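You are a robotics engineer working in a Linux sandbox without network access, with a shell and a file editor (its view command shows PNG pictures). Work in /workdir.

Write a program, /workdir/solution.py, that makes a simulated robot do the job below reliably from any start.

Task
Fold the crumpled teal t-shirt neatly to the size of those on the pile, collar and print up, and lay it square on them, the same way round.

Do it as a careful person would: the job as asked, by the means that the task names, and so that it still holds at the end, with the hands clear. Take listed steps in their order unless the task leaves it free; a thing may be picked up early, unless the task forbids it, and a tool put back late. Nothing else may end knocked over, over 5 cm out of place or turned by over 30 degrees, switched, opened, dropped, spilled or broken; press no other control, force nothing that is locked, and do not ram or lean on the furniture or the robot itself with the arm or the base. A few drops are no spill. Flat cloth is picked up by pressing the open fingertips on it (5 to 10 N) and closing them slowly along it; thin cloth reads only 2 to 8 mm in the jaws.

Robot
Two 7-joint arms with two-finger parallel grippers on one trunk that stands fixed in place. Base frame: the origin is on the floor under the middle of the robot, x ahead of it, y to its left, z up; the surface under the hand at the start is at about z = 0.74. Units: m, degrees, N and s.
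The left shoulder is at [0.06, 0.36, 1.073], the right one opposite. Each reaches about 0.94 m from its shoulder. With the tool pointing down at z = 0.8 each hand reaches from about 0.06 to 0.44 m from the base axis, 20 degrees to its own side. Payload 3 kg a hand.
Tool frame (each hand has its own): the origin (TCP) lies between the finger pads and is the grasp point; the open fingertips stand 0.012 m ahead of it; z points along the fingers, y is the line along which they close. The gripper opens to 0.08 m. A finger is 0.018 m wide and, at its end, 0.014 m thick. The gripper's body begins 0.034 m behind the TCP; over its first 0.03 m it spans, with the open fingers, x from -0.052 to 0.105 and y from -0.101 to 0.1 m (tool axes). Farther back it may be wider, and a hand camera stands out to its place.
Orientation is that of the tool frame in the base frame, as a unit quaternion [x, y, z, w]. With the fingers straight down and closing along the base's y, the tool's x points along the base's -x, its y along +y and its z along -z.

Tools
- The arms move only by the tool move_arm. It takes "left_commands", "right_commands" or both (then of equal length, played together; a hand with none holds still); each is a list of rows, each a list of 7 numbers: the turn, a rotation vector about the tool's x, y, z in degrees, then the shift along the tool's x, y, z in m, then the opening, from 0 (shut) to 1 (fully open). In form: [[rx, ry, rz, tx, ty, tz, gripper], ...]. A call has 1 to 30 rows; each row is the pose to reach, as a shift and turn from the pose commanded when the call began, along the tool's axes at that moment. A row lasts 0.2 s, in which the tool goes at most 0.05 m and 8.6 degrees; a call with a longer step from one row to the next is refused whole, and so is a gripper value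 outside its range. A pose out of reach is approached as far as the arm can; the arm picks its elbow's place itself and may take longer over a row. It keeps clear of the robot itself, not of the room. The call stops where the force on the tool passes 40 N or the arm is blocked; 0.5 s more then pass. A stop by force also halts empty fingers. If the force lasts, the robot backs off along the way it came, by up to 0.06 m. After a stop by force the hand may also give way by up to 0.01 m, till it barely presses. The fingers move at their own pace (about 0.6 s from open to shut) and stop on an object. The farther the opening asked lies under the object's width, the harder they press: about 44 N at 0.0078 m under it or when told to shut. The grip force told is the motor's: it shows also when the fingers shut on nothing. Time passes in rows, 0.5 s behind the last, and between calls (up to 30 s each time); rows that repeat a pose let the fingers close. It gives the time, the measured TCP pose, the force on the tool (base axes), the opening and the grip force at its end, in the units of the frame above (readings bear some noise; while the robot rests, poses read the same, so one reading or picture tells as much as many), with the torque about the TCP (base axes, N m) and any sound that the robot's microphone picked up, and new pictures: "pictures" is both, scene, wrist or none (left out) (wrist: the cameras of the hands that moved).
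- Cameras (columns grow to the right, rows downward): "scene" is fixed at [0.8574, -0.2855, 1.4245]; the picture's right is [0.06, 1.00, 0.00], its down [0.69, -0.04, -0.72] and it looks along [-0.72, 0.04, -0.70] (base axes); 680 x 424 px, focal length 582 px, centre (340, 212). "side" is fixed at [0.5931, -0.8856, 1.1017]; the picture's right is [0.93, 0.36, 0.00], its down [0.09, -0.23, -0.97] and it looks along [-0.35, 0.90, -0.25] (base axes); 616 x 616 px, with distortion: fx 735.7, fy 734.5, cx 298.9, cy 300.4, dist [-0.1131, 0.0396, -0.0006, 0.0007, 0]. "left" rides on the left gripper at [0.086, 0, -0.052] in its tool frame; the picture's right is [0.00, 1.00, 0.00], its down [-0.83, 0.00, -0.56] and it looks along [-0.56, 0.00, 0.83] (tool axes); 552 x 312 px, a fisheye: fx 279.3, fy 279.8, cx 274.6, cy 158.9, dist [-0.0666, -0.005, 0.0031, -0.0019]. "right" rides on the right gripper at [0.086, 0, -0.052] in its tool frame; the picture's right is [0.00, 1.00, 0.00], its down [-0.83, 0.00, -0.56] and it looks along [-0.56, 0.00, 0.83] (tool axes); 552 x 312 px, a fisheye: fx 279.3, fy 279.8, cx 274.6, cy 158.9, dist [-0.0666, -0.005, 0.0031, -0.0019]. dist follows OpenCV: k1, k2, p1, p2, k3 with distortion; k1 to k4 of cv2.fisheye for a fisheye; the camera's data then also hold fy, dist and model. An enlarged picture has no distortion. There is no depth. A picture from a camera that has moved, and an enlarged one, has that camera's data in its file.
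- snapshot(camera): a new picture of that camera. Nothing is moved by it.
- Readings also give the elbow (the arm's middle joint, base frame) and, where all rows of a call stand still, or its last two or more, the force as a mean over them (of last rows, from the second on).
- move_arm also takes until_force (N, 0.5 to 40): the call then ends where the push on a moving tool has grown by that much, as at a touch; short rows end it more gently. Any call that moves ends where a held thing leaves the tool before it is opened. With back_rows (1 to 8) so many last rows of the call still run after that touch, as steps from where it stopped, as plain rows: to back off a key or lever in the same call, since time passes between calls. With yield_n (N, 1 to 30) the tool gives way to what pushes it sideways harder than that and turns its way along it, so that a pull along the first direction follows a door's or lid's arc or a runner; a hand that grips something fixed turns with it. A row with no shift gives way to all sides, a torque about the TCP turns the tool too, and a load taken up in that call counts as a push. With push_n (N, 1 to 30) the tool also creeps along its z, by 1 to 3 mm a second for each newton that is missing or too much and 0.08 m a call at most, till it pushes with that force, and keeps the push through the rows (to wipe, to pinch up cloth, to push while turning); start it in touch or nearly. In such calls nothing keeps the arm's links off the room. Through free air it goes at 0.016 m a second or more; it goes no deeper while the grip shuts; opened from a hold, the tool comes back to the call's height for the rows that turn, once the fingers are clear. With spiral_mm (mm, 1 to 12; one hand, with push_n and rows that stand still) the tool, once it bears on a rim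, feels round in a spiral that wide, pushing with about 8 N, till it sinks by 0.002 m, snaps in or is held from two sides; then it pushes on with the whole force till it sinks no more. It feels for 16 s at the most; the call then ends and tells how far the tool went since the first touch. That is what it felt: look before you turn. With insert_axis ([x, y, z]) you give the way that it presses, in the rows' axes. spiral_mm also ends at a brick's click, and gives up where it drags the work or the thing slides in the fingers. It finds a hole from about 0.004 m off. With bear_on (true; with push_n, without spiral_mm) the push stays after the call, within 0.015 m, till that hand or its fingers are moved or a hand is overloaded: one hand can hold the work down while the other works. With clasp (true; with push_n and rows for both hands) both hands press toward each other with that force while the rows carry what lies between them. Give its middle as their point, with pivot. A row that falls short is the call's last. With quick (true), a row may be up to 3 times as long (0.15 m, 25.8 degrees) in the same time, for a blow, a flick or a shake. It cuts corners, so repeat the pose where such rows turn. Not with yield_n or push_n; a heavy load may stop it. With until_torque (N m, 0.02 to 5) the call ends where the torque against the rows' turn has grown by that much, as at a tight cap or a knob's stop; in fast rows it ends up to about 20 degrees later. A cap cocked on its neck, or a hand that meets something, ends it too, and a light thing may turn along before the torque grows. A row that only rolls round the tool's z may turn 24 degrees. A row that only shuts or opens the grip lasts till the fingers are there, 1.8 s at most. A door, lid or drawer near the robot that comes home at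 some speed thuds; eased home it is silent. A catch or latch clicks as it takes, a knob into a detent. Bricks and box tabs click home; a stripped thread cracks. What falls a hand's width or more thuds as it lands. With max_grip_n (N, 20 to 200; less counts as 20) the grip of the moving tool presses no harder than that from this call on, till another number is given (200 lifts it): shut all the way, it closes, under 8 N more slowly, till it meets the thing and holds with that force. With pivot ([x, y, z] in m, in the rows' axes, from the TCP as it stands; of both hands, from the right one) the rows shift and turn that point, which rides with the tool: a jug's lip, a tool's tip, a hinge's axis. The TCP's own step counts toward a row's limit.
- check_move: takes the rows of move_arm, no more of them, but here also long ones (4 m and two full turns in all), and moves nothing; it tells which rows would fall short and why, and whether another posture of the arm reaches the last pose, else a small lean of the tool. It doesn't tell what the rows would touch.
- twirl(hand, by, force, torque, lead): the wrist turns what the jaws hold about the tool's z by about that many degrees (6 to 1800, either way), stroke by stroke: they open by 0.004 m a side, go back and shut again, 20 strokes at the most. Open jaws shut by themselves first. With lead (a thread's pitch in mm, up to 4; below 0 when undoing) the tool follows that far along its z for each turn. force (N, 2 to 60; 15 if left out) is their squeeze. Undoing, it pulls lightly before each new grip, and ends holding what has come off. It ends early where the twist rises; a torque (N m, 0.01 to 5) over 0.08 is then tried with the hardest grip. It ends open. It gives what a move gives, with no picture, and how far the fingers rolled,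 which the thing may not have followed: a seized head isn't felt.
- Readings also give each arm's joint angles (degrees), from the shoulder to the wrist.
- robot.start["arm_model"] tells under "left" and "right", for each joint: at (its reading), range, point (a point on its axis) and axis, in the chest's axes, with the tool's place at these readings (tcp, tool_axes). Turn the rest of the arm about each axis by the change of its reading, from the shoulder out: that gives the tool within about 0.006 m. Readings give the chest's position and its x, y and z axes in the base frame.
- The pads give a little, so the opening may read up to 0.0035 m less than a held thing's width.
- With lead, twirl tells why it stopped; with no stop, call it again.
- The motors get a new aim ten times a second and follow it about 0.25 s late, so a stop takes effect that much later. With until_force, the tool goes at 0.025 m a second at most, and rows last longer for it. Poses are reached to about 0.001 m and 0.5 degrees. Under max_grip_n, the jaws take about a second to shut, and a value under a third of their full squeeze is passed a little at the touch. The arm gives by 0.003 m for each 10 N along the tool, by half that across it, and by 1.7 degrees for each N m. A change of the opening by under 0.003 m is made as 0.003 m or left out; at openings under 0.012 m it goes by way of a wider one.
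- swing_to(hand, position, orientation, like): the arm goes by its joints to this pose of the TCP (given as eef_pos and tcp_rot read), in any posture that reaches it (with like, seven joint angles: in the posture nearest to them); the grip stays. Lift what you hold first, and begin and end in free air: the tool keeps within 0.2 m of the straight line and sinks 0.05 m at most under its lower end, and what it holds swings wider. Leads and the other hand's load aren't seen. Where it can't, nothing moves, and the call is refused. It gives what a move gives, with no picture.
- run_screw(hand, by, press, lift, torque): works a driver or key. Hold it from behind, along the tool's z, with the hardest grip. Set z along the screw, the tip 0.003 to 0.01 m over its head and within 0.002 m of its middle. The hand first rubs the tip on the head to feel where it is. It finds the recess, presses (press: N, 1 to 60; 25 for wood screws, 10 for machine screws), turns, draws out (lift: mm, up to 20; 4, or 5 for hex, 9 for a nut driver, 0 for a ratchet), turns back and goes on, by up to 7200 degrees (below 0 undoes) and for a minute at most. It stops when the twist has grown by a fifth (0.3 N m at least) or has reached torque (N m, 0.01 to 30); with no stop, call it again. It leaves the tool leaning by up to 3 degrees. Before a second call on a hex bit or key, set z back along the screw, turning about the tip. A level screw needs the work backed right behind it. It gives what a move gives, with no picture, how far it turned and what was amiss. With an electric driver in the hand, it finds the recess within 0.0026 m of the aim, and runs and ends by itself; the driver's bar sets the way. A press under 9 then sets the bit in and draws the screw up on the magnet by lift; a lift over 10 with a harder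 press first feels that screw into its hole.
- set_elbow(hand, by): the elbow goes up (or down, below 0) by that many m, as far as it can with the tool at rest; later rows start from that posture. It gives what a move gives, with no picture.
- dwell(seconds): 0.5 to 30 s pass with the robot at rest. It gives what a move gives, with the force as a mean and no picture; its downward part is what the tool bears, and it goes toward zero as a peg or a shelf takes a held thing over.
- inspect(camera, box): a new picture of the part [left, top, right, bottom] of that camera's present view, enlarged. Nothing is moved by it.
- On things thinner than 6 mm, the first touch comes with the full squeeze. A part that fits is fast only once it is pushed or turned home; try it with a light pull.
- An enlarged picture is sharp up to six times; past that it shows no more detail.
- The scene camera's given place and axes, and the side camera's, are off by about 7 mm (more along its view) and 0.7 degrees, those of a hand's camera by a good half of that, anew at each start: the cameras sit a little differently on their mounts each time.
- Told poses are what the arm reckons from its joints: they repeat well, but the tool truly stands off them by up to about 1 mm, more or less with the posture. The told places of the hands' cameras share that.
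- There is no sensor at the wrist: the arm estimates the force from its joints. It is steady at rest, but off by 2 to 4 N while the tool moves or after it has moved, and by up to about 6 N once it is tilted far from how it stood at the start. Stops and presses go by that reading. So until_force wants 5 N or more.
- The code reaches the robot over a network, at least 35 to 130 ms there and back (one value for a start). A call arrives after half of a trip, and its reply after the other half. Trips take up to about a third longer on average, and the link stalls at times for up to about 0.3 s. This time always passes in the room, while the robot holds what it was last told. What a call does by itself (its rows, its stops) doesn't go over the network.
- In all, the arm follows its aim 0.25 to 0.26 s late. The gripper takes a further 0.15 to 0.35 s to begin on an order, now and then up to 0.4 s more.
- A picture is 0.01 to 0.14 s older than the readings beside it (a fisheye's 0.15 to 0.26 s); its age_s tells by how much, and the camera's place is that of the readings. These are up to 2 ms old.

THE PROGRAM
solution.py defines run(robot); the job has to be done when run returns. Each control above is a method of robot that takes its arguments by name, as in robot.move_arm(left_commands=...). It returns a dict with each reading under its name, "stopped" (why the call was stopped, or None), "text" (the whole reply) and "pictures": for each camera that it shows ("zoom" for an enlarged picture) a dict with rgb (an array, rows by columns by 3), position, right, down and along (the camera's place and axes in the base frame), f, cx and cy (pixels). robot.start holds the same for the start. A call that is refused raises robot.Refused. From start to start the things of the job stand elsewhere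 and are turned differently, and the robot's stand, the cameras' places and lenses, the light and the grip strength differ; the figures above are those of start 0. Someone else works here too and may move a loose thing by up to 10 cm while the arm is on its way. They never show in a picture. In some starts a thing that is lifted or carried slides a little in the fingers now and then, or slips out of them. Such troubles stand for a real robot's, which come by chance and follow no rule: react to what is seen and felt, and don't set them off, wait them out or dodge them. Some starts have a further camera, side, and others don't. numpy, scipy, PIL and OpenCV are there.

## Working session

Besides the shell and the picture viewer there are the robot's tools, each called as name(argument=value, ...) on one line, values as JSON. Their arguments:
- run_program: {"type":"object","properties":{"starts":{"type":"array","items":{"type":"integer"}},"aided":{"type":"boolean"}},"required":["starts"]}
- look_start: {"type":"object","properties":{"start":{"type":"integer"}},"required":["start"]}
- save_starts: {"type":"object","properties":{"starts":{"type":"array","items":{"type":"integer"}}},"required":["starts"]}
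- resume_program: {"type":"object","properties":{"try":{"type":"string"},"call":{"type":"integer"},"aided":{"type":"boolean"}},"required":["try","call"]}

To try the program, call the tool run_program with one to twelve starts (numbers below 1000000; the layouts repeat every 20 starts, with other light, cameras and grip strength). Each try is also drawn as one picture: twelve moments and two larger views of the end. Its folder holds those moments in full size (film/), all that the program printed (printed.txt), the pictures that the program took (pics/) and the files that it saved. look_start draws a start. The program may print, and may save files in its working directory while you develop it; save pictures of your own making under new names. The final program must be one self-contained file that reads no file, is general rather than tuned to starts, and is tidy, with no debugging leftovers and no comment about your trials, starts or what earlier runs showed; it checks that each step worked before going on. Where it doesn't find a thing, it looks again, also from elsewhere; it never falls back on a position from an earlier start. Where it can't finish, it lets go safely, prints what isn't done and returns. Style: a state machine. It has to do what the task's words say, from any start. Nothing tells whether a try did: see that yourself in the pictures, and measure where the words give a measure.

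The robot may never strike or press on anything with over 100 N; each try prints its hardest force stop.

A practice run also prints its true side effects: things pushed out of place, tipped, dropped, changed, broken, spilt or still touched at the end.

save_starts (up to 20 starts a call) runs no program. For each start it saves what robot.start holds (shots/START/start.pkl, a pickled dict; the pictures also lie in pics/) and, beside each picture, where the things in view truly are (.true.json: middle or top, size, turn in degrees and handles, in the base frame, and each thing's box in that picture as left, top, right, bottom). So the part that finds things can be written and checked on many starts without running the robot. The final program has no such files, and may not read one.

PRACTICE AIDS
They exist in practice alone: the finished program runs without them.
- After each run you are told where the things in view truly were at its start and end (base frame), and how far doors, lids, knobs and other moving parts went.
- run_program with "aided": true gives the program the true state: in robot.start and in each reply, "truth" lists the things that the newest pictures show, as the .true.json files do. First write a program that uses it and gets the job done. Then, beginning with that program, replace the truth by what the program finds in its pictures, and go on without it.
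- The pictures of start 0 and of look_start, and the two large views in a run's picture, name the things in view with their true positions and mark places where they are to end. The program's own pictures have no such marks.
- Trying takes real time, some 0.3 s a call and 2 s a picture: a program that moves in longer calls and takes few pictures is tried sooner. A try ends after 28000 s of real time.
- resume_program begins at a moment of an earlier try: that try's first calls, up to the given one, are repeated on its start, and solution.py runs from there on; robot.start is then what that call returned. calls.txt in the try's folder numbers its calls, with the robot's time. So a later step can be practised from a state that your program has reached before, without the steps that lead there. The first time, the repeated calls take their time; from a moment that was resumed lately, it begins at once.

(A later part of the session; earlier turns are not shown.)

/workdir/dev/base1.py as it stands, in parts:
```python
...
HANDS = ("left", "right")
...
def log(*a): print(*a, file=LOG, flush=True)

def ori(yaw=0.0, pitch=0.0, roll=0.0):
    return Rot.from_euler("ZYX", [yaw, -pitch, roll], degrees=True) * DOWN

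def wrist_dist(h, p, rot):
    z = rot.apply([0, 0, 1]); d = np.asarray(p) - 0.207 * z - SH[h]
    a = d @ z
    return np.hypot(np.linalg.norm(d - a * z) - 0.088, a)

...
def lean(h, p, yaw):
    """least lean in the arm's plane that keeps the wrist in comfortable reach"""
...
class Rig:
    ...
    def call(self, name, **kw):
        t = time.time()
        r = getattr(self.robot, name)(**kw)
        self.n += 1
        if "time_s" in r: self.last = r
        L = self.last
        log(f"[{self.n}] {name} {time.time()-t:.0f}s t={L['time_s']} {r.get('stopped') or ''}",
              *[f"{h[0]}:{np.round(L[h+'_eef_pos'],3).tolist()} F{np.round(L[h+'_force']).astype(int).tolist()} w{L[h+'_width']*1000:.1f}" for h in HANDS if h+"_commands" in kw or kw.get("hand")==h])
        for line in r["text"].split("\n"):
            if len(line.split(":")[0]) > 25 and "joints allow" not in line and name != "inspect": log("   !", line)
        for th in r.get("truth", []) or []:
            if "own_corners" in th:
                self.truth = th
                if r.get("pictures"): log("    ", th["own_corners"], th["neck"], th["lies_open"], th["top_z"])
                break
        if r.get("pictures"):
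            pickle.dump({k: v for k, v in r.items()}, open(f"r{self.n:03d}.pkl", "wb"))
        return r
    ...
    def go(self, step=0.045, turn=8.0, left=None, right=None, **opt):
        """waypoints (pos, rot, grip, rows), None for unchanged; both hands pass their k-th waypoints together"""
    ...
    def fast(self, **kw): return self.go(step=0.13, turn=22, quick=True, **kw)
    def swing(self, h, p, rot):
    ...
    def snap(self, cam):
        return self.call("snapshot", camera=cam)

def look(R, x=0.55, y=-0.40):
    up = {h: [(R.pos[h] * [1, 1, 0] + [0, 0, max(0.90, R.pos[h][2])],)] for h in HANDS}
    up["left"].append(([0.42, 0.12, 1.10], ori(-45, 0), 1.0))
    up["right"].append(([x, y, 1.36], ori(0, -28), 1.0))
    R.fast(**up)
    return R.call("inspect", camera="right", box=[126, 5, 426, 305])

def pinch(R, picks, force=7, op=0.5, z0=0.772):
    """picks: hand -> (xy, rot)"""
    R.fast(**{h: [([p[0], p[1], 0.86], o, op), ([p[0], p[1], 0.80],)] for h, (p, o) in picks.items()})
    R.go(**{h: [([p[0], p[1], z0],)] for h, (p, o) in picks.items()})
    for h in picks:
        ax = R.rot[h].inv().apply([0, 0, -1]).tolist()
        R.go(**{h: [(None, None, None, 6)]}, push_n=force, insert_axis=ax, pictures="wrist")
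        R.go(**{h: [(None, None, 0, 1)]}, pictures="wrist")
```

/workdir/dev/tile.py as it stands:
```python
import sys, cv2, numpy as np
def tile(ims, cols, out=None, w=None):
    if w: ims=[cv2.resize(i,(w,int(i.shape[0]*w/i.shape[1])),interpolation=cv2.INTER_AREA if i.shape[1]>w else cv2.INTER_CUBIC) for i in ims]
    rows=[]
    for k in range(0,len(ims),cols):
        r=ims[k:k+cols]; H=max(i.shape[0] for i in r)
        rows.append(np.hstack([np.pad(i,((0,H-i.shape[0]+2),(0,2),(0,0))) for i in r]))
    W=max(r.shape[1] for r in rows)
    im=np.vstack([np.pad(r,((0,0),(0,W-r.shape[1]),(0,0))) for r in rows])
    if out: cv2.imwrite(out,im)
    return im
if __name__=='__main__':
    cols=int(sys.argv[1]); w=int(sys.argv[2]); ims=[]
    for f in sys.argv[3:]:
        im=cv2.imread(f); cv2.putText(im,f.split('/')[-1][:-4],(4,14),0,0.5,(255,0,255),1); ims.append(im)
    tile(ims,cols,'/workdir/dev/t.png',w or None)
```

```bash
cd /workdir; d=$(ls -d runs/* | tail -1); cat $d/log.txt; ls $d/pics | grep png | tr '\n' ' '
```

```text
[1] swing_to 2s t=72.0  l:[0.42, 0.0, 1.05] F[3, -2, 2] w79.9
   joints [45.3, -5.2, -0.3, 127.9, -0.3, 57.4, -15.0]
[2] move_arm 3s t=77.6  l:[0.384, -0.172, 0.962] F[1, -2, 2] w59.9 r:[0.612, -0.418, 1.108] F[0, -1, 0] w59.9
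   ! left hand out of reach, approached as far as the arm can: row 2 (row 2: the arm would meet the other arm; short by 0.013 m and 0.0 degrees)
   off left 0.255 [-7.0, 51.8, 78.2, 109.8, -58.3, 63.8, 28.7]
   off right 0.315 [-118.0, -49.0, 86.4, 97.0, 40.6, 99.4, -36.1]
[3] move_arm 1s t=79.7  l:[0.374, -0.227, 0.909] F[0, -1, 0] w40.0 r:[0.636, -0.424, 0.984] F[0, -1, -1] w40.0
   ! left hand out of reach, approached as far as the arm can: row 3 (row 3: the arm would meet the other arm; short by 0.024 m and 0.0 degrees)
   off left 0.191 [1.3, 85.2, 90.9, 99.4, -88.3, 85.5, 36.1]
   off right 0.208 [-124.1, -52.0, 100.3, 101.8, 44.8, 86.0, -35.7]
[4] move_arm 2s t=81.5  l:[0.374, -0.227, 0.894] F[-1, -2, 2] w40.0
     [[0.566, -0.254, 0.742], [0.67, -0.386, 0.742], [0.697, -0.415, 0.75], [0.342, -0.362, 0.785]] [0.479, -0.32, 0.759] 0.44 0.786
[5] move_arm 1s t=82.9  l:[0.374, -0.227, 0.894] F[-1, -2, 2] w0.0
     [[0.566, -0.254, 0.742], [0.67, -0.386, 0.742], [0.697, -0.415, 0.75], [0.342, -0.362, 0.785]] [0.479, -0.32, 0.759] 0.44 0.786
[6] move_arm 1s t=84.7  r:[0.636, -0.424, 0.967] F[0, -1, -1] w40.0
     [[0.566, -0.254, 0.742], [0.67, -0.386, 0.742], [0.697, -0.415, 0.75], [0.342, -0.362, 0.785]] [0.479, -0.32, 0.759] 0.44 0.786
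[7] move_arm 1s t=85.9  r:[0.636, -0.424, 0.967] F[0, -2, -1] w0.0
     [[0.566, -0.254, 0.742], [0.67, -0.386, 0.742], [0.697, -0.415, 0.75], [0.342, -0.362, 0.785]] [0.479, -0.32, 0.759] 0.44 0.786
[8] move_arm 5s t=91.4  l:[0.5, -0.189, 1.2] F[1, -2, 3] w0.0 r:[0.499, -0.571, 1.2] F[0, 0, -1] w0.0
     [[0.566, -0.254, 0.742], [0.67, -0.386, 0.742], [0.697, -0.415, 0.75], [0.342, -0.362, 0.785]] [0.479, -0.32, 0.759] 0.44 0.786
[9] snapshot 1s t=91.4 
     [[0.566, -0.254, 0.742], [0.67, -0.386, 0.742], [0.697, -0.415, 0.75], [0.342, -0.362, 0.785]] [0.479, -0.32, 0.759] 0.44 0.786
[10] move_arm 2s t=92.3  l:[0.499, -0.165, 1.2] F[2, -4, 0] w0.0 r:[0.5, -0.596, 1.199] F[0, -2, 0] w0.0
     [[0.566, -0.254, 0.742], [0.67, -0.386, 0.742], [0.697, -0.415, 0.75], [0.342, -0.362, 0.785]] [0.479, -0.32, 0.759] 0.44 0.786
[11] snapshot 1s t=92.3 
     [[0.566, -0.254, 0.742], [0.67, -0.386, 0.742], [0.697, -0.415, 0.75], [0.342, -0.362, 0.785]] [0.479, -0.32, 0.759] 0.44 0.786
034_zoom.png 040_left.png 041_left.png 043_right.png 044_right.png 045_left.png 045_right.png 045_scene.png 046_side.png 047_left.png 047_right.png 047_scene.png 048_side.png 
```

```bash
cd /workdir; cat > dev/e3.py <<'E'
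def run(robot):
    R = Rig(robot)
    R.swing("left", [0.40, 0.25, 1.05], ori(-20, 0))
    R.swing("right", [0.626, -0.123, 0.92], ori(17, 0))
    R.go(right=[([0.626, -0.123, 0.793],)], pictures="wrist")
    R.go(right=[(None, None, 0)], max_grip_n=40, pictures="wrist")
    R.go(right=[([0.76, -0.17, 0.794], ori(-20)), ([0.78, -0.30, 0.794], ori(-60)), ([0.77, -0.58, 0.794], ori(-90))], step=0.03, turn=6, pictures="wrist")
    R.go(right=[(None, None, 0.6)], max_grip_n=200)
    R.go(right=[([0.77, -0.58, 0.88],)])
    b = np.array([0.675, -0.43])
    pinch(R, {"right": (b, ori(0, 0))}, z0=0.772)
    R.go(right=[([0.66, -0.40, 0.85],), ([0.58, 0.02, 0.85], ori(60)), ([0.58, 0.02, 0.77],)], pictures="both")
    R.go(right=[(None, None, 0.6)])
    look(R, 0.55, -0.25)
    T = np.array(R.truth["own_corners"]); s1, s2 = T[2, :2], T[3, :2]
    u = (s1 - s2) / np.linalg.norm(s1 - s2); a, b = s1 - 0.02 * u, s2 + 0.02 * u
    R.swing("right", [*b, 0.92], lean("right", [*b, 0.76], 0))
    pinch(R, {"left": (a, ori(-30, 0)), "right": (b, lean("right", [*b, 0.76], 0))}, z0=0.775)
    R.go(left=[([*a, 0.85],), ([0.36, 0.03, 1.20], ori(0, 0))], right=[([*b, 0.85],), ([0.36, -0.37, 1.20], ori(0, 0))], pictures="both")
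    R.go(left=[([0.36, 0.05, 1.20],)], right=[([0.36, -0.39, 1.20],)], pictures="both")
    R.snap("side")
    R.go(left=[([0.36, 0.05, 1.08],), ([0.72, 0.05, 0.78],)], right=[([0.36, -0.39, 1.08],), ([0.72, -0.39, 0.78],)], pictures="both")
    R.go(left=[(None, None, 0.6)], right=[(None, None, 0.6)])
    look(R, 0.52, -0.2)
E
cat dev/base1.py dev/e3.py > solution.py
```

```text
(no output)
```

resume_program(try="runs/004_start0", call=24, aided=true)

```text
start 0: the program ran to its end; ended at 132 s after 29 calls; force stops 0; side effects: none; picture: runs/006_start0/film.png
truly, at the start (base frame, m): teal t-shirt middle [0.447, -0.359, 0.772], its own corners (two of the hem, then the upper outer ends) [[0.526, -0.354, 0.741], [0.454, -0.363, 0.741], [0.398, -0.261, 0.741], [0.502, -0.436, 0.741]], the middle of its top edge [0.363, -0.337, 0.745], 20% lying open; washing tub middle [0.595, -0.02, 0.775], turned 17.0 degrees
truly, at the end (base frame, m): teal t-shirt middle [0.563, -0.375, 0.757], its own corners (two of the hem, then the upper outer ends) [[0.499, -0.474, 0.742], [0.526, -0.384, 0.741], [0.353, -0.319, 0.752], [0.721, -0.396, 0.765]], the middle of its top edge [0.567, -0.391, 0.76], 35% lying open
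```

```bash
cd /workdir; d=$(ls -d runs/* | tail -1); cat $d/log.txt; ls $d/pics | grep png | tr '\n' ' '; python3 dev/tile.py 3 500 $(ls $d/pics/*{zoom,side,scene}.png | sort | tail -9)
```

```text
[1] swing_to 3s t=72.7  l:[0.4, 0.25, 1.05] F[1, 0, 2] w79.9
   joints [-12.3, -37.3, 28.7, 153.1, 19.2, 62.1, -17.8]
[2] swing_to 3s t=78.6  r:[0.626, -0.123, 0.92] F[0, -1, 0] w79.9
   joints [22.6, 21.6, 0.1, 112.8, -0.2, 45.5, 6.0]
[3] move_arm 2s t=79.9  r:[0.626, -0.123, 0.792] F[0, -1, -1] w79.9
     [[0.566, -0.254, 0.742], [0.67, -0.386, 0.742], [0.697, -0.415, 0.75], [0.342, -0.362, 0.785]] [0.479, -0.32, 0.759] 0.44 0.786
[4] move_arm 2s t=81.7  r:[0.626, -0.123, 0.792] F[0, -1, -1] w3.0
     [[0.566, -0.254, 0.742], [0.67, -0.386, 0.742], [0.697, -0.415, 0.75], [0.342, -0.362, 0.785]] [0.479, -0.32, 0.759] 0.44 0.786
[5] move_arm 6s t=87.9  r:[0.771, -0.579, 0.792] F[0, -1, 1] w3.0
     [[0.566, -0.254, 0.742], [0.67, -0.386, 0.742], [0.697, -0.415, 0.75], [0.342, -0.362, 0.785]] [0.479, -0.32, 0.759] 0.44 0.786
[6] move_arm 1s t=90.0  r:[0.771, -0.58, 0.793] F[0, -1, 1] w48.1
[7] move_arm 1s t=91.2  r:[0.77, -0.58, 0.878] F[0, -1, 0] w48.1
[8] move_arm 1s t=93.1  r:[0.674, -0.429, 0.799] F[0, 0, -1] w41.4
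[9] move_arm 4s t=94.6  r:[0.675, -0.429, 0.771] F[-2, -1, 0] w38.5
[10] move_arm 7s t=96.3  r:[0.675, -0.43, 0.758] F[-2, -1, 7] w38.5
     [[0.566, -0.254, 0.742], [0.668, -0.386, 0.741], [0.702, -0.41, 0.75], [0.342, -0.362, 0.784]] [0.479, -0.32, 0.759] 0.44 0.786
[11] move_arm 9s t=98.3  r:[0.676, -0.429, 0.758] F[-1, 0, 7] w3.3
     [[0.566, -0.253, 0.742], [0.669, -0.398, 0.741], [0.705, -0.418, 0.748], [0.343, -0.362, 0.784]] [0.48, -0.32, 0.759] 0.43 0.786
[12] move_arm 14s t=102.1  r:[0.579, 0.02, 0.763] F[0, -1, -1] w3.0
     [[0.566, -0.128, 0.742], [0.713, -0.228, 0.762], [0.584, 0.051, 0.75], [0.316, -0.301, 0.75]] [0.523, -0.181, 0.75] 0.47 0.782
[13] move_arm 4s t=103.3  r:[0.579, 0.02, 0.764] F[-1, -2, -1] w47.7
[14] move_arm 4s t=105.9  l:[0.419, 0.12, 1.1] F[2, -4, 0] w79.9 r:[0.55, -0.242, 1.348] F[2, -1, -1] w79.5
   ! right hand out of reach, approached as far as the arm can: row 6 (row 6: the arm is stretched; short by 0.009 m and 1.0 degrees)
   off right 0.014 [9.9, 32.6, 1.9, 24.8, 7.3, 149.3, 15.9]
[15] inspect 1s t=105.9 
     [[0.566, -0.128, 0.742], [0.713, -0.228, 0.762], [0.583, 0.059, 0.748], [0.316, -0.301, 0.75]] [0.523, -0.181, 0.75] 0.48 0.782
[16] swing_to 3s t=110.7  r:[0.328, -0.285, 0.92] F[0, -2, -1] w79.5
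   joints [-22.1, -28.1, 41.6, 163.5, 20.6, 59.0, -1.1]
[17] move_arm 1s t=112.2  l:[0.571, 0.041, 0.801] F[2, -2, -1] w40.0 r:[0.328, -0.284, 0.8] F[-1, -3, -2] w39.6
[18] move_arm 1s t=113.0  l:[0.571, 0.041, 0.776] F[1, -2, 3] w40.0 r:[0.328, -0.285, 0.775] F[0, -1, -1] w39.6
[19] move_arm 6s t=114.8  l:[0.57, 0.042, 0.768] F[0, -3, 1] w40.0
     [[0.566, -0.128, 0.742], [0.713, -0.228, 0.762], [0.583, 0.059, 0.748], [0.317, -0.301, 0.75]] [0.523, -0.181, 0.75] 0.48 0.782
[20] move_arm 5s t=116.2  l:[0.57, 0.042, 0.768] F[0, -3, 1] w0.0
     [[0.566, -0.128, 0.742], [0.713, -0.228, 0.762], [0.583, 0.061, 0.747], [0.317, -0.301, 0.75]] [0.523, -0.181, 0.75] 0.48 0.782
[21] move_arm 6s t=118.0  r:[0.329, -0.285, 0.763] F[0, -2, 0] w39.6
     [[0.566, -0.128, 0.742], [0.713, -0.228, 0.762], [0.583, 0.061, 0.747], [0.319, -0.304, 0.748]] [0.523, -0.181, 0.75] 0.48 0.782
[22] move_arm 5s t=119.4  r:[0.329, -0.285, 0.763] F[0, -2, 0] w2.2
     [[0.566, -0.128, 0.742], [0.713, -0.228, 0.762], [0.583, 0.061, 0.747], [0.316, -0.288, 0.749]] [0.523, -0.182, 0.75] 0.48 0.782
[23] move_arm 13s t=122.6  l:[0.36, 0.031, 1.2] F[-1, -3, 3] w0.0 r:[0.359, -0.372, 1.2] F[0, -1, -1] w2.2
     [[0.32, -0.388, 0.914], [0.46, -0.374, 0.759], [0.299, -0.34, 0.78], [0.357, -0.37, 1.167]] [0.423, -0.371, 0.995] 0.12 1.21
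[24] move_arm 4s t=123.4  l:[0.359, 0.051, 1.2] F[-1, -1, 1] w0.0 r:[0.36, -0.391, 1.2] F[-1, 0, -1] w2.2
     [[0.317, -0.405, 0.914], [0.463, -0.396, 0.76], [0.303, -0.343, 0.78], [0.358, -0.39, 1.166]] [0.423, -0.398, 0.996] 0.12 1.21
[25] snapshot 1s t=123.4 
     [[0.318, -0.408, 0.915], [0.464, -0.407, 0.761], [0.305, -0.361, 0.779], [0.358, -0.39, 1.166]] [0.422, -0.4, 0.996] 0.12 1.21
[26] move_arm 15s t=127.6  l:[0.72, 0.05, 0.781] F[0, 0, -1] w0.0 r:[0.72, -0.39, 0.78] F[-1, -1, 0] w2.2
     [[0.499, -0.474, 0.742], [0.526, -0.384, 0.741], [0.353, -0.319, 0.752], [0.713, -0.389, 0.753]] [0.568, -0.392, 0.76] 0.33 0.793
[27] move_arm 5s t=129.8  l:[0.72, 0.051, 0.78] F[1, -4, 1] w47.7 r:[0.719, -0.39, 0.78] F[0, -1, 0] w48.5
[28] move_arm 1s t=131.9  l:[0.42, 0.121, 1.1] F[0, -4, 0] w79.9 r:[0.52, -0.2, 1.361] F[0, -3, -2] w79.9
[29] inspect 1s t=131.9 
     [[0.499, -0.474, 0.742], [0.526, -0.384, 0.741], [0.353, -0.319, 0.752], [0.721, -0.396, 0.765]] [0.567, -0.391, 0.76] 0.35 0.792
035_zoom.png 039_right.png 040_right.png 041_right.png 048_right.png 049_right.png 051_right.png 051_scene.png 054_zoom.png 059_left.png 060_left.png 061_right.png 063_right.png 064_left.png 064_right.png 064_scene.png 065_left.png 065_right.png 065_scene.png 066_side.png 067_left.png 067_right.png 067_scene.png 070_zoom.png 
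```

View /workdir/dev/t.png

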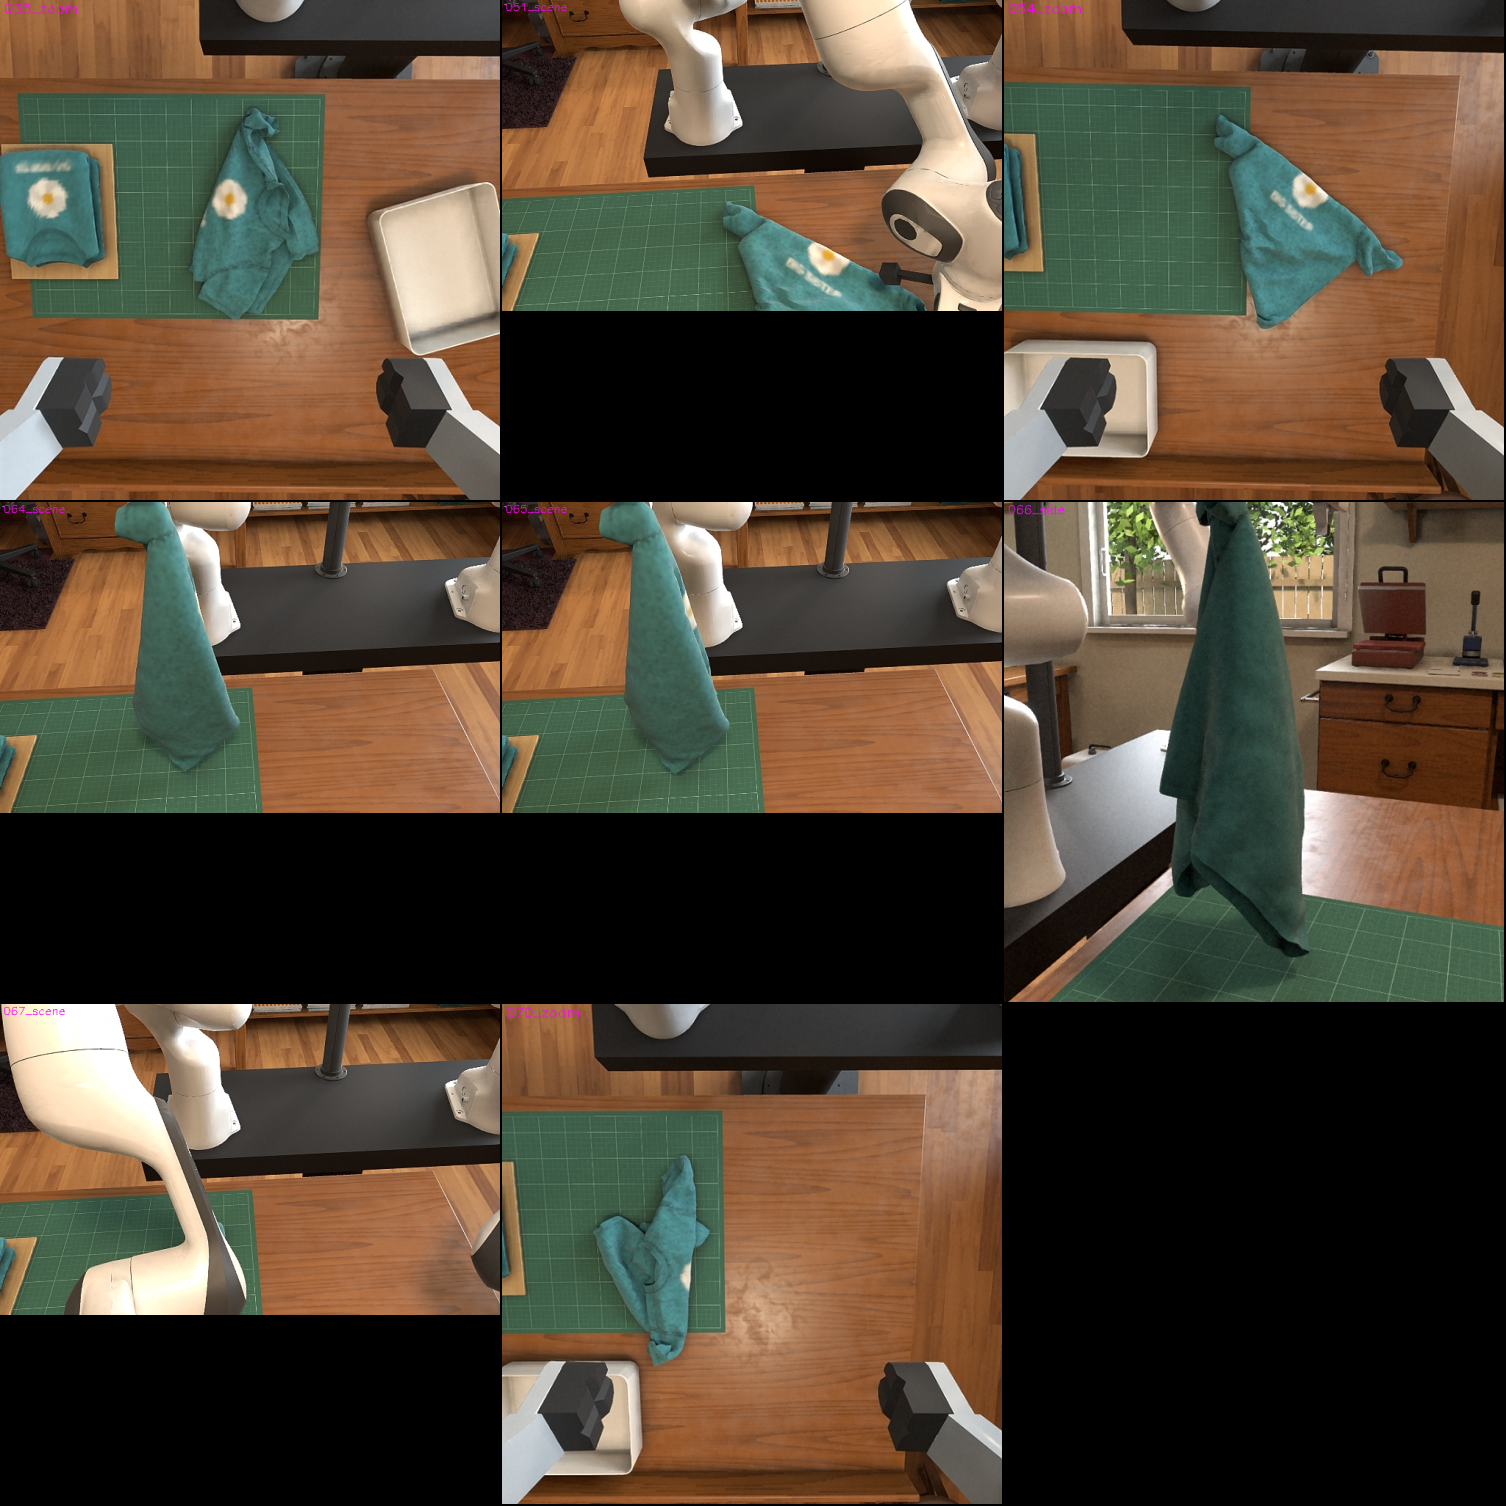

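```bash
cd /workdir; sed -n '23,26p;38,42p' runs/006_start0/calls.txt; python3 - <<'E'
s=open('dev/base1.py').read()
i=s.index('def pinch(')
s=s[:i]+'''def pinch(R, picks, force=8, op=0.5, z0=0.775, pics=None):
    """picks: hand -> (xy, rot)"""
    R.fast(**{h: [([p[0], p[1], 0.86], o, op), ([p[0], p[1], 0.80],)] for h, (p, o) in picks.items()})
    r0 = R.go(**{h: [([p[0], p[1], z0],)] for h, (p, o) in picks.items()})
    for h, (p, o) in picks.items():
        R.go(**{h: [([p[0], p[1], 0.750],)]}, step=0.004, until_force=force)
    R.go(**{h: [(R.pos[h] + [0, 0, -0.0005], None, 0, 1)] for h in picks}, pictures=pics)
def release(R, hands, op=0.5):
    R.go(**{h: [(None, None, op)] for h in hands})
'''
open('dev/base1.py','w').write(s)
E
cat > dev/e3.py <<'E'
def run(robot):
    R = Rig(robot)
    s1, s2 = np.array([0.583, 0.059]), np.array([0.316, -0.301])
    u = (s1 - s2) / np.linalg.norm(s1 - s2); a, b = s1 - 0.025 * u, s2 + 0.025 * u
    R.swing("right", [*b, 0.92], lean("right", [*b, 0.76], -30))
    pinch(R, {"left": (a, ori(-30, 0)), "right": (b, lean("right", [*b, 0.76], -30))}, pics="wrist")
    R.go(left=[([*a, 0.85],), ([0.36, 0.03, 1.20], ori(0, 0))], right=[([*b, 0.85],), ([0.36, -0.37, 1.20], ori(0, 0))], pictures="both")
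    R.go(left=[([0.36, 0.05, 1.20],)], right=[([0.36, -0.39, 1.20],)], pictures="both")
    R.snap("side")
    R.go(left=[([0.36, 0.05, 1.06],), ([0.72, 0.05, 0.78],)], right=[([0.36, -0.39, 1.06],), ([0.72, -0.39, 0.78],)], pictures="both")
    release(R, HANDS)
    look(R, 0.52, -0.2)
E
cat dev/base1.py dev/e3.py > solution.py
cat > dev/last.sh <<'E'
cd /workdir; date; d=$(ls -d runs/* | tail -1); echo $d; cat $d/log.txt; tail -1 $d/calls.txt; python3 dev/tile.py ${3:-3} ${4:-500} $(ls $d/pics/*.png | grep -E "${1:-zoom}" | sort | tail -${2:-3})
E
```

```text
23 68.5 s move_arm
24 68.6 s inspect
25 72.7 s swing_to
26 78.6 s swing_to
38 105.9 s move_arm
39 106.0 s inspect
40 110.7 s swing_to
41 112.2 s move_arm
42 113.0 s move_arm
```

resume_program(try="runs/006_start0", call=39, aided=true)

```text
start 0: the program ran to its end; ended at 136 s after 13 calls; force stops 0; side effects: none; picture: runs/007_start0/film.png
truly, at the start (base frame, m): teal t-shirt middle [0.447, -0.359, 0.772], its own corners (two of the hem, then the upper outer ends) [[0.526, -0.354, 0.741], [0.454, -0.363, 0.741], [0.398, -0.261, 0.741], [0.502, -0.436, 0.741]], the middle of its top edge [0.363, -0.337, 0.745], 20% lying open; washing tub middle [0.595, -0.02, 0.775], turned 17.0 degrees
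truly, at the end (base frame, m): teal t-shirt middle [0.509, 0.043, 0.761], its own corners (two of the hem, then the upper outer ends) [[0.43, 0.004, 0.741], [0.448, 0.127, 0.743], [0.744, 0.062, 0.762], [0.32, 0.01, 0.741]], the middle of its top edge [0.521, 0.083, 0.766], 30% lying open
```

```bash
bash /workdir/dev/last.sh 'zoom|side|scene' 5
```

```text
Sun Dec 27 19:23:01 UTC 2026
runs/007_start0
[1] swing_to 3s t=110.7  r:[0.331, -0.281, 0.92] F[0, -2, -1] w79.5
   joints [-17.0, -27.0, 37.0, 164.1, 18.5, 56.4, 31.8]
[2] move_arm 1s t=112.4  l:[0.567, 0.037, 0.801] F[0, -1, -1] w40.3 r:[0.332, -0.281, 0.799] F[0, -3, -2] w39.6
[3] move_arm 2s t=113.1  l:[0.567, 0.037, 0.776] F[1, -3, 2] w40.3 r:[0.331, -0.28, 0.775] F[0, -1, 0] w39.6
[4] move_arm 7s t=115.3 stopped in row 7 (left hand): the force on the tool changed by as much as was asked; the commanded pose now lies on the row's line, as far along as the tool got l:[0.568, 0.036, 0.757] F[0, -2, 3] w40.0
   ! stopped in row 7 (left hand): the force on the tool changed by as much as was asked; the commanded pose now lies on the row's line, as far along as the tool got
   off left 0.007 [7.6, 42.9, 23.9, 111.8, -30.7, 31.6, 22.0]
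[5] move_arm 5s t=117.0 stopped in row 6 (right hand): the force on the tool changed by as much as was asked; the commanded pose now lies on the row's line, as far along as the tool got r:[0.332, -0.28, 0.763] F[0, -3, 1] w39.6
   ! stopped in row 6 (right hand): the force on the tool changed by as much as was asked; the commanded pose now lies on the row's line, as far along as the tool got
   off right 0.013 [-21.9, 15.3, 30.2, 163.0, -27.2, 21.6, 65.4]
[6] move_arm 15s t=122.5  l:[0.568, 0.037, 0.757] F[1, -2, 2] w3.3 r:[0.331, -0.28, 0.762] F[-1, -2, -1] w0.0
     [[0.566, -0.128, 0.742], [0.713, -0.228, 0.762], [0.574, 0.046, 0.741], [0.331, -0.306, 0.743]] [0.522, -0.181, 0.75] 0.48 0.782
[7] move_arm 11s t=125.7  l:[0.359, 0.032, 1.199] F[1, -1, 1] w3.3 r:[0.362, -0.369, 1.2] F[-2, -1, 0] w0.0
     [[0.401, 0.008, 0.742], [0.287, 0.052, 0.861], [0.361, 0.041, 1.178], [0.304, -0.052, 0.746]] [0.355, 0.072, 0.963] 0.13 1.198
[8] move_arm 4s t=126.5  l:[0.359, 0.051, 1.199] F[1, -2, 1] w3.3 r:[0.361, -0.389, 1.2] F[0, -1, -1] w0.0
     [[0.398, 0.009, 0.742], [0.319, 0.076, 0.853], [0.361, 0.06, 1.178], [0.307, -0.032, 0.745]] [0.38, 0.085, 0.961] 0.13 1.198
[9] snapshot 1s t=126.5 
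     [[0.398, 0.009, 0.742], [0.314, 0.081, 0.855], [0.361, 0.06, 1.178], [0.306, -0.024, 0.745]] [0.378, 0.09, 0.962] 0.13 1.198
[10] move_arm 16s t=131.0  l:[0.72, 0.05, 0.781] F[-1, -2, 0] w3.3 r:[0.719, -0.39, 0.778] F[-2, -2, -1] w0.0
     [[0.43, 0.004, 0.741], [0.448, 0.127, 0.744], [0.722, 0.059, 0.761], [0.321, 0.01, 0.742]] [0.522, 0.083, 0.765] 0.3 0.808
[11] move_arm 4s t=133.2  l:[0.719, 0.05, 0.78] F[0, -2, 0] w40.3 r:[0.719, -0.39, 0.778] F[-2, -2, -1] w40.0
[12] move_arm 1s t=135.5  l:[0.419, 0.121, 1.1] F[1, -2, 3] w79.9 r:[0.522, -0.198, 1.359] F[0, -2, -3] w79.5
[13] inspect 1s t=135.5 
     [[0.43, 0.004, 0.741], [0.448, 0.127, 0.743], [0.744, 0.062, 0.762], [0.32, 0.01, 0.741]] [0.521, 0.083, 0.766] 0.3 0.807
52 135.6 s inspect
```

View /workdir/dev/t.png

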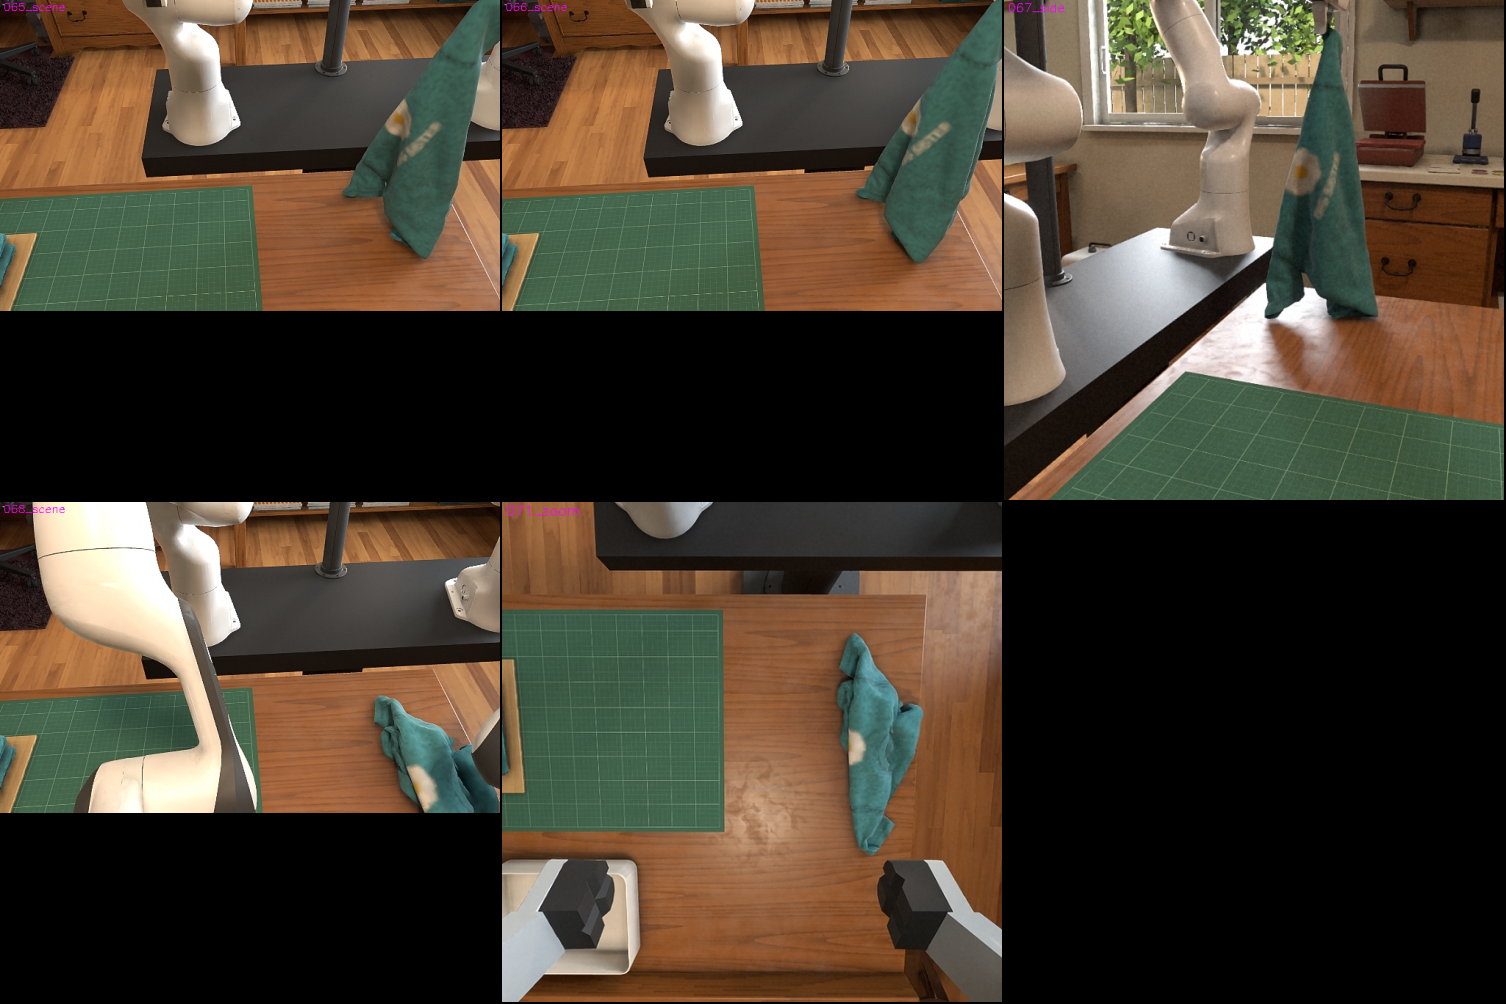

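```bash
cd /workdir; python3 - <<'E'
s=open('dev/base1.py').read()
i=s.index('def pinch(')
s=s[:i]+'''def pose(h, p, yaw):
    """lean about the closing axis only"""
    best = None
    for t in sorted(range(-36, 17, 2), key=abs):
        d = wrist_dist(h, [p[0], p[1], 0.755], ori(yaw, t)); e = max(0.25 - d, d - 0.69, 0)
        if best is None or e < best[0] - 1e-4: best = (e, ori(yaw, t))
    return best[1]
def pinch(R, picks, force=7, op=0.8, z0=0.770, pics=None):
    """picks: hand -> (xy, rot)"""
    R.fast(**{h: [([p[0], p[1], 0.86], o, op), ([p[0], p[1], 0.80],)] for h, (p, o) in picks.items()})
    r0 = R.go(**{h: [([p[0], p[1], z0],)] for h, (p, o) in picks.items()}, step=0.015)
    z = {h: 0.757 for h in picks}
    for k in range(4):
        r = R.go(**{h: [([*picks[h][0], z[h]],)] for h in picks}, step=0.007)
        f = {h: r[h + "_force"][2] - r0[h + "_force"][2] for h in picks}
        if all(v > force - 2.5 for v in f.values()): break
        for h in picks: z[h] -= min(0.0025, max(0, (force - f[h]) / 3000))
    if pics:
        for h in picks: R.snap(h)
    r = R.go(**{h: [(None, None, 0, 1)] for h in picks}, pictures=pics)
    return all(r[h + "_width"] > 0.0008 for h in picks)
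def release(R, hands, op=0.5):
    R.go(**{h: [(None, None, op)] for h in hands})
'''
s=s.replace('''if len(line.split(":")[0]) > 25 and''','''if len(line.split(":")[0]) > 25 and not line.startswith("stopped") and''')
open('dev/base1.py','w').write(s)
E
cat > dev/e3.py <<'E'
def run(robot):
    R = Rig(robot)
    s1, s2 = np.array([0.583, 0.059]), np.array([0.316, -0.301])
    u = (s1 - s2) / np.linalg.norm(s1 - s2); a, b = s1 - 0.025 * u, s2 + 0.02 * u
    R.swing("right", [*b, 0.92], pose("right", b, 50))
    if not pinch(R, {"left": (a, ori(-100, 0)), "right": (b, pose("right", b, 50))}, pics="wrist"): return
    R.go(left=[([*a, 0.85],), ([0.38, 0.03, 1.20], ori(-70, 0))], right=[([*b, 0.85],), ([0.38, -0.37, 1.20], ori(85, 0))], pictures="both")
    R.go(left=[([0.38, 0.045, 1.20],)], right=[([0.38, -0.385, 1.20],)], pictures="both")
    R.snap("side")
    R.go(left=[([0.38, 0.045, 1.06],), ([0.72, 0.045, 0.78],)], right=[([0.38, -0.385, 1.06],), ([0.72, -0.385, 0.78],)], pictures="both")
    release(R, HANDS)
    look(R, 0.52, -0.2)
E
cat dev/base1.py dev/e3.py > solution.py
```

```text
(no output)
```

resume_program(try="runs/006_start0", call=39, aided=true)

```text
start 0: the program ran to its end; ended at 132 s after 17 calls; force stops 0; side effects: none; picture: runs/008_start0/film.png
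truly, at the start (base frame, m): teal t-shirt middle [0.447, -0.359, 0.772], its own corners (two of the hem, then the upper outer ends) [[0.526, -0.354, 0.741], [0.454, -0.363, 0.741], [0.398, -0.261, 0.741], [0.502, -0.436, 0.741]], the middle of its top edge [0.363, -0.337, 0.745], 20% lying open; washing tub middle [0.595, -0.02, 0.775], turned 17.0 degrees
truly, at the end (base frame, m): teal t-shirt middle [0.634, -0.171, 0.746], its own corners (two of the hem, then the upper outer ends) [[0.429, -0.326, 0.742], [0.428, -0.021, 0.743], [0.727, 0.068, 0.753], [0.724, -0.408, 0.754]], the middle of its top edge [0.641, -0.174, 0.746], 74% lying open
```

```bash
bash /workdir/dev/last.sh 'zoom|side|scene' 5
```

```text
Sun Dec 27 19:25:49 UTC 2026
runs/008_start0
[1] swing_to 2s t=110.7  r:[0.328, -0.285, 0.92] F[0, -2, -1] w79.5
   joints [63.5, -36.8, -50.0, 165.9, -39.5, 61.1, -1.0]
[2] move_arm 1s t=113.0  l:[0.567, 0.037, 0.8] F[1, -3, 1] w64.0 r:[0.328, -0.285, 0.799] F[-1, -2, -2] w63.6
[3] move_arm 3s t=114.2  l:[0.567, 0.038, 0.77] F[0, 0, 2] w64.0 r:[0.328, -0.284, 0.77] F[1, -2, 0] w63.6
[4] move_arm 3s t=115.1  l:[0.567, 0.037, 0.758] F[0, -2, 2] w64.0 r:[0.328, -0.285, 0.757] F[0, -2, 0] w63.6
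[5] move_arm 2s t=115.9  l:[0.567, 0.037, 0.756] F[0, -1, 1] w64.0 r:[0.328, -0.284, 0.756] F[-1, -2, 7] w63.3
[6] move_arm 2s t=116.7  l:[0.567, 0.037, 0.755] F[0, 0, 4] w63.6 r:[0.328, -0.284, 0.756] F[-1, -1, 7] w63.3
[7] move_arm 2s t=117.5  l:[0.568, 0.037, 0.755] F[0, -1, 8] w63.6 r:[0.328, -0.284, 0.756] F[-2, -2, 9] w63.3
[8] snapshot 1s t=117.5 
     [[0.566, -0.128, 0.742], [0.713, -0.228, 0.762], [0.584, 0.059, 0.749], [0.319, -0.3, 0.752]] [0.523, -0.181, 0.749] 0.48 0.782
[9] snapshot 1s t=117.5 
     [[0.566, -0.128, 0.742], [0.713, -0.228, 0.762], [0.584, 0.059, 0.749], [0.319, -0.3, 0.752]] [0.523, -0.181, 0.749] 0.48 0.782
[10] move_arm 10s t=119.9  l:[0.568, 0.037, 0.755] F[3, -3, 10] w3.7 r:[0.329, -0.284, 0.756] F[1, -2, 8] w4.1
     [[0.566, -0.128, 0.742], [0.713, -0.228, 0.762], [0.565, 0.059, 0.746], [0.318, -0.293, 0.748]] [0.522, -0.181, 0.751] 0.46 0.78
[11] move_arm 17s t=123.8  l:[0.381, 0.03, 1.201] F[0, -2, 0] w3.7 r:[0.381, -0.372, 1.199] F[0, 0, -1] w4.1
     [[0.376, -0.316, 0.885], [0.418, -0.025, 0.891], [0.366, 0.048, 1.194], [0.379, -0.383, 1.188]] [0.384, -0.171, 1.088] 0.18 1.217
[12] move_arm 5s t=124.7  l:[0.38, 0.045, 1.201] F[1, -3, 0] w3.7 r:[0.381, -0.386, 1.199] F[0, 0, 0] w4.1
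     [[0.382, -0.314, 0.887], [0.406, -0.023, 0.893], [0.366, 0.063, 1.193], [0.379, -0.397, 1.188]] [0.378, -0.173, 1.106] 0.13 1.217
[13] snapshot 1s t=124.7 
     [[0.38, -0.314, 0.888], [0.407, -0.024, 0.894], [0.366, 0.062, 1.193], [0.379, -0.397, 1.188]] [0.377, -0.173, 1.106] 0.13 1.217
[14] move_arm 15s t=128.1  l:[0.72, 0.042, 0.782] F[-1, -2, 1] w3.7 r:[0.719, -0.385, 0.778] F[-2, -1, 0] w4.1
     [[0.428, -0.326, 0.742], [0.428, -0.021, 0.743], [0.705, 0.059, 0.774], [0.717, -0.396, 0.768]] [0.641, -0.175, 0.746] 0.7 0.799
[15] move_arm 4s t=129.3  l:[0.72, 0.043, 0.78] F[1, -3, 1] w40.0 r:[0.719, -0.385, 0.778] F[-1, -2, -1] w40.0
[16] move_arm 2s t=131.7  l:[0.42, 0.12, 1.101] F[0, -3, 0] w79.9 r:[0.522, -0.202, 1.36] F[1, -1, -2] w79.9
[17] inspect 1s t=131.7 
     [[0.429, -0.326, 0.742], [0.428, -0.021, 0.743], [0.727, 0.068, 0.753], [0.724, -0.408, 0.754]] [0.641, -0.174, 0.746] 0.74 0.769
56 131.7 s inspect
```

View /workdir/dev/t.png

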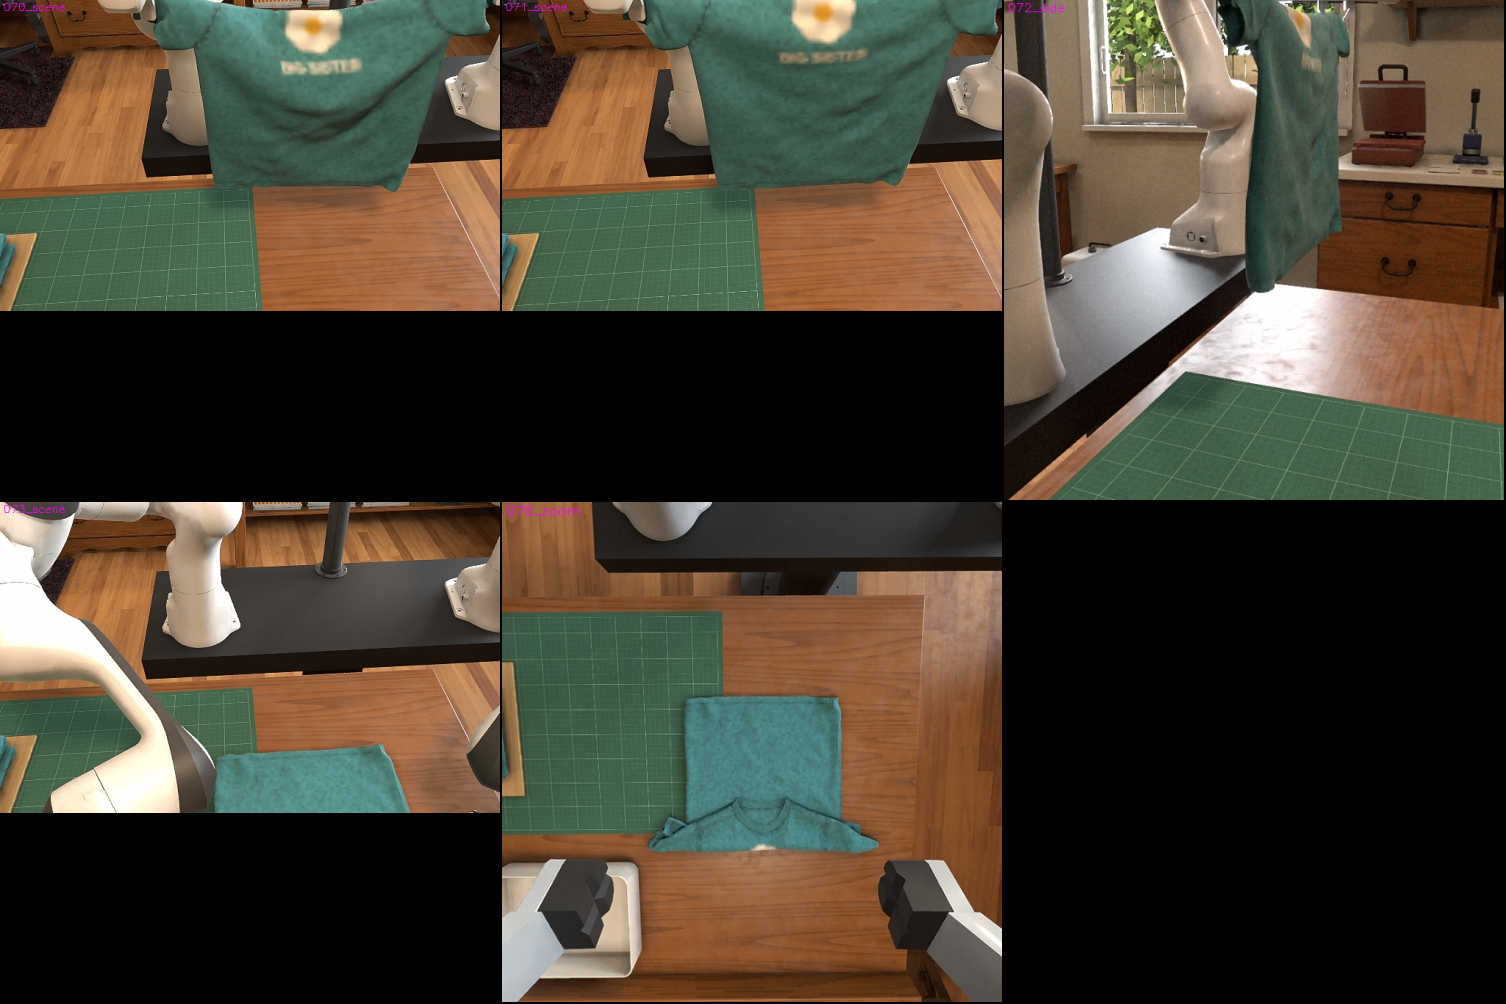

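```bash
cd /workdir; cat > dev/e3.py <<'E'
def run(robot):
    R = Rig(robot)
    a, b = np.array([0.443, -0.036]), np.array([0.444, -0.311])
    R.swing("right", [*b, 0.92], ori(45))
    if not pinch(R, {"left": (a, ori(-45, 0)), "right": (b, ori(45))}, op=0.65, pics="wrist"): return
    R.go(left=[([*a, 0.80],), ([0.68, -0.033, 1.19], ori(-45, 20))], right=[([*b, 0.80],), ([0.68, -0.313, 1.19], ori(45, 0))], pictures="both")
    R.snap("side")
    R.go(left=[([0.68, -0.033, 1.13],), ([0.33, -0.033, 0.80], ori(-45)), ([0.30, -0.033, 0.765],)], right=[([0.68, -0.313, 1.13],), ([0.33, -0.313, 0.80], ori(45,-20)), ([0.30, -0.313, 0.765],)], pictures="both")
    release(R, HANDS)
    look(R, 0.52, -0.2)
    R.call("inspect", camera="right", box=[176, 30, 376, 230])
E
cat dev/base1.py dev/e3.py > solution.py
```

```text
(no output)
```

resume_program(try="runs/008_start0", call=56, aided=true)

```text
start 0: the program ran to its end; ended at 161 s after 17 calls; force stops 0; side effects: none; picture: runs/009_start0/film.png
truly, at the start (base frame, m): teal t-shirt middle [0.447, -0.359, 0.772], its own corners (two of the hem, then the upper outer ends) [[0.526, -0.354, 0.741], [0.454, -0.363, 0.741], [0.398, -0.261, 0.741], [0.502, -0.436, 0.741]], the middle of its top edge [0.363, -0.337, 0.745], 20% lying open; washing tub middle [0.595, -0.02, 0.775], turned 17.0 degrees
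truly, at the end (base frame, m): teal t-shirt middle [0.497, -0.173, 0.746], its own corners (two of the hem, then the upper outer ends) [[0.273, -0.329, 0.753], [0.274, -0.029, 0.753], [0.574, -0.007, 0.741], [0.589, -0.358, 0.741]], the middle of its top edge [0.683, -0.175, 0.742], 86% lying open
```

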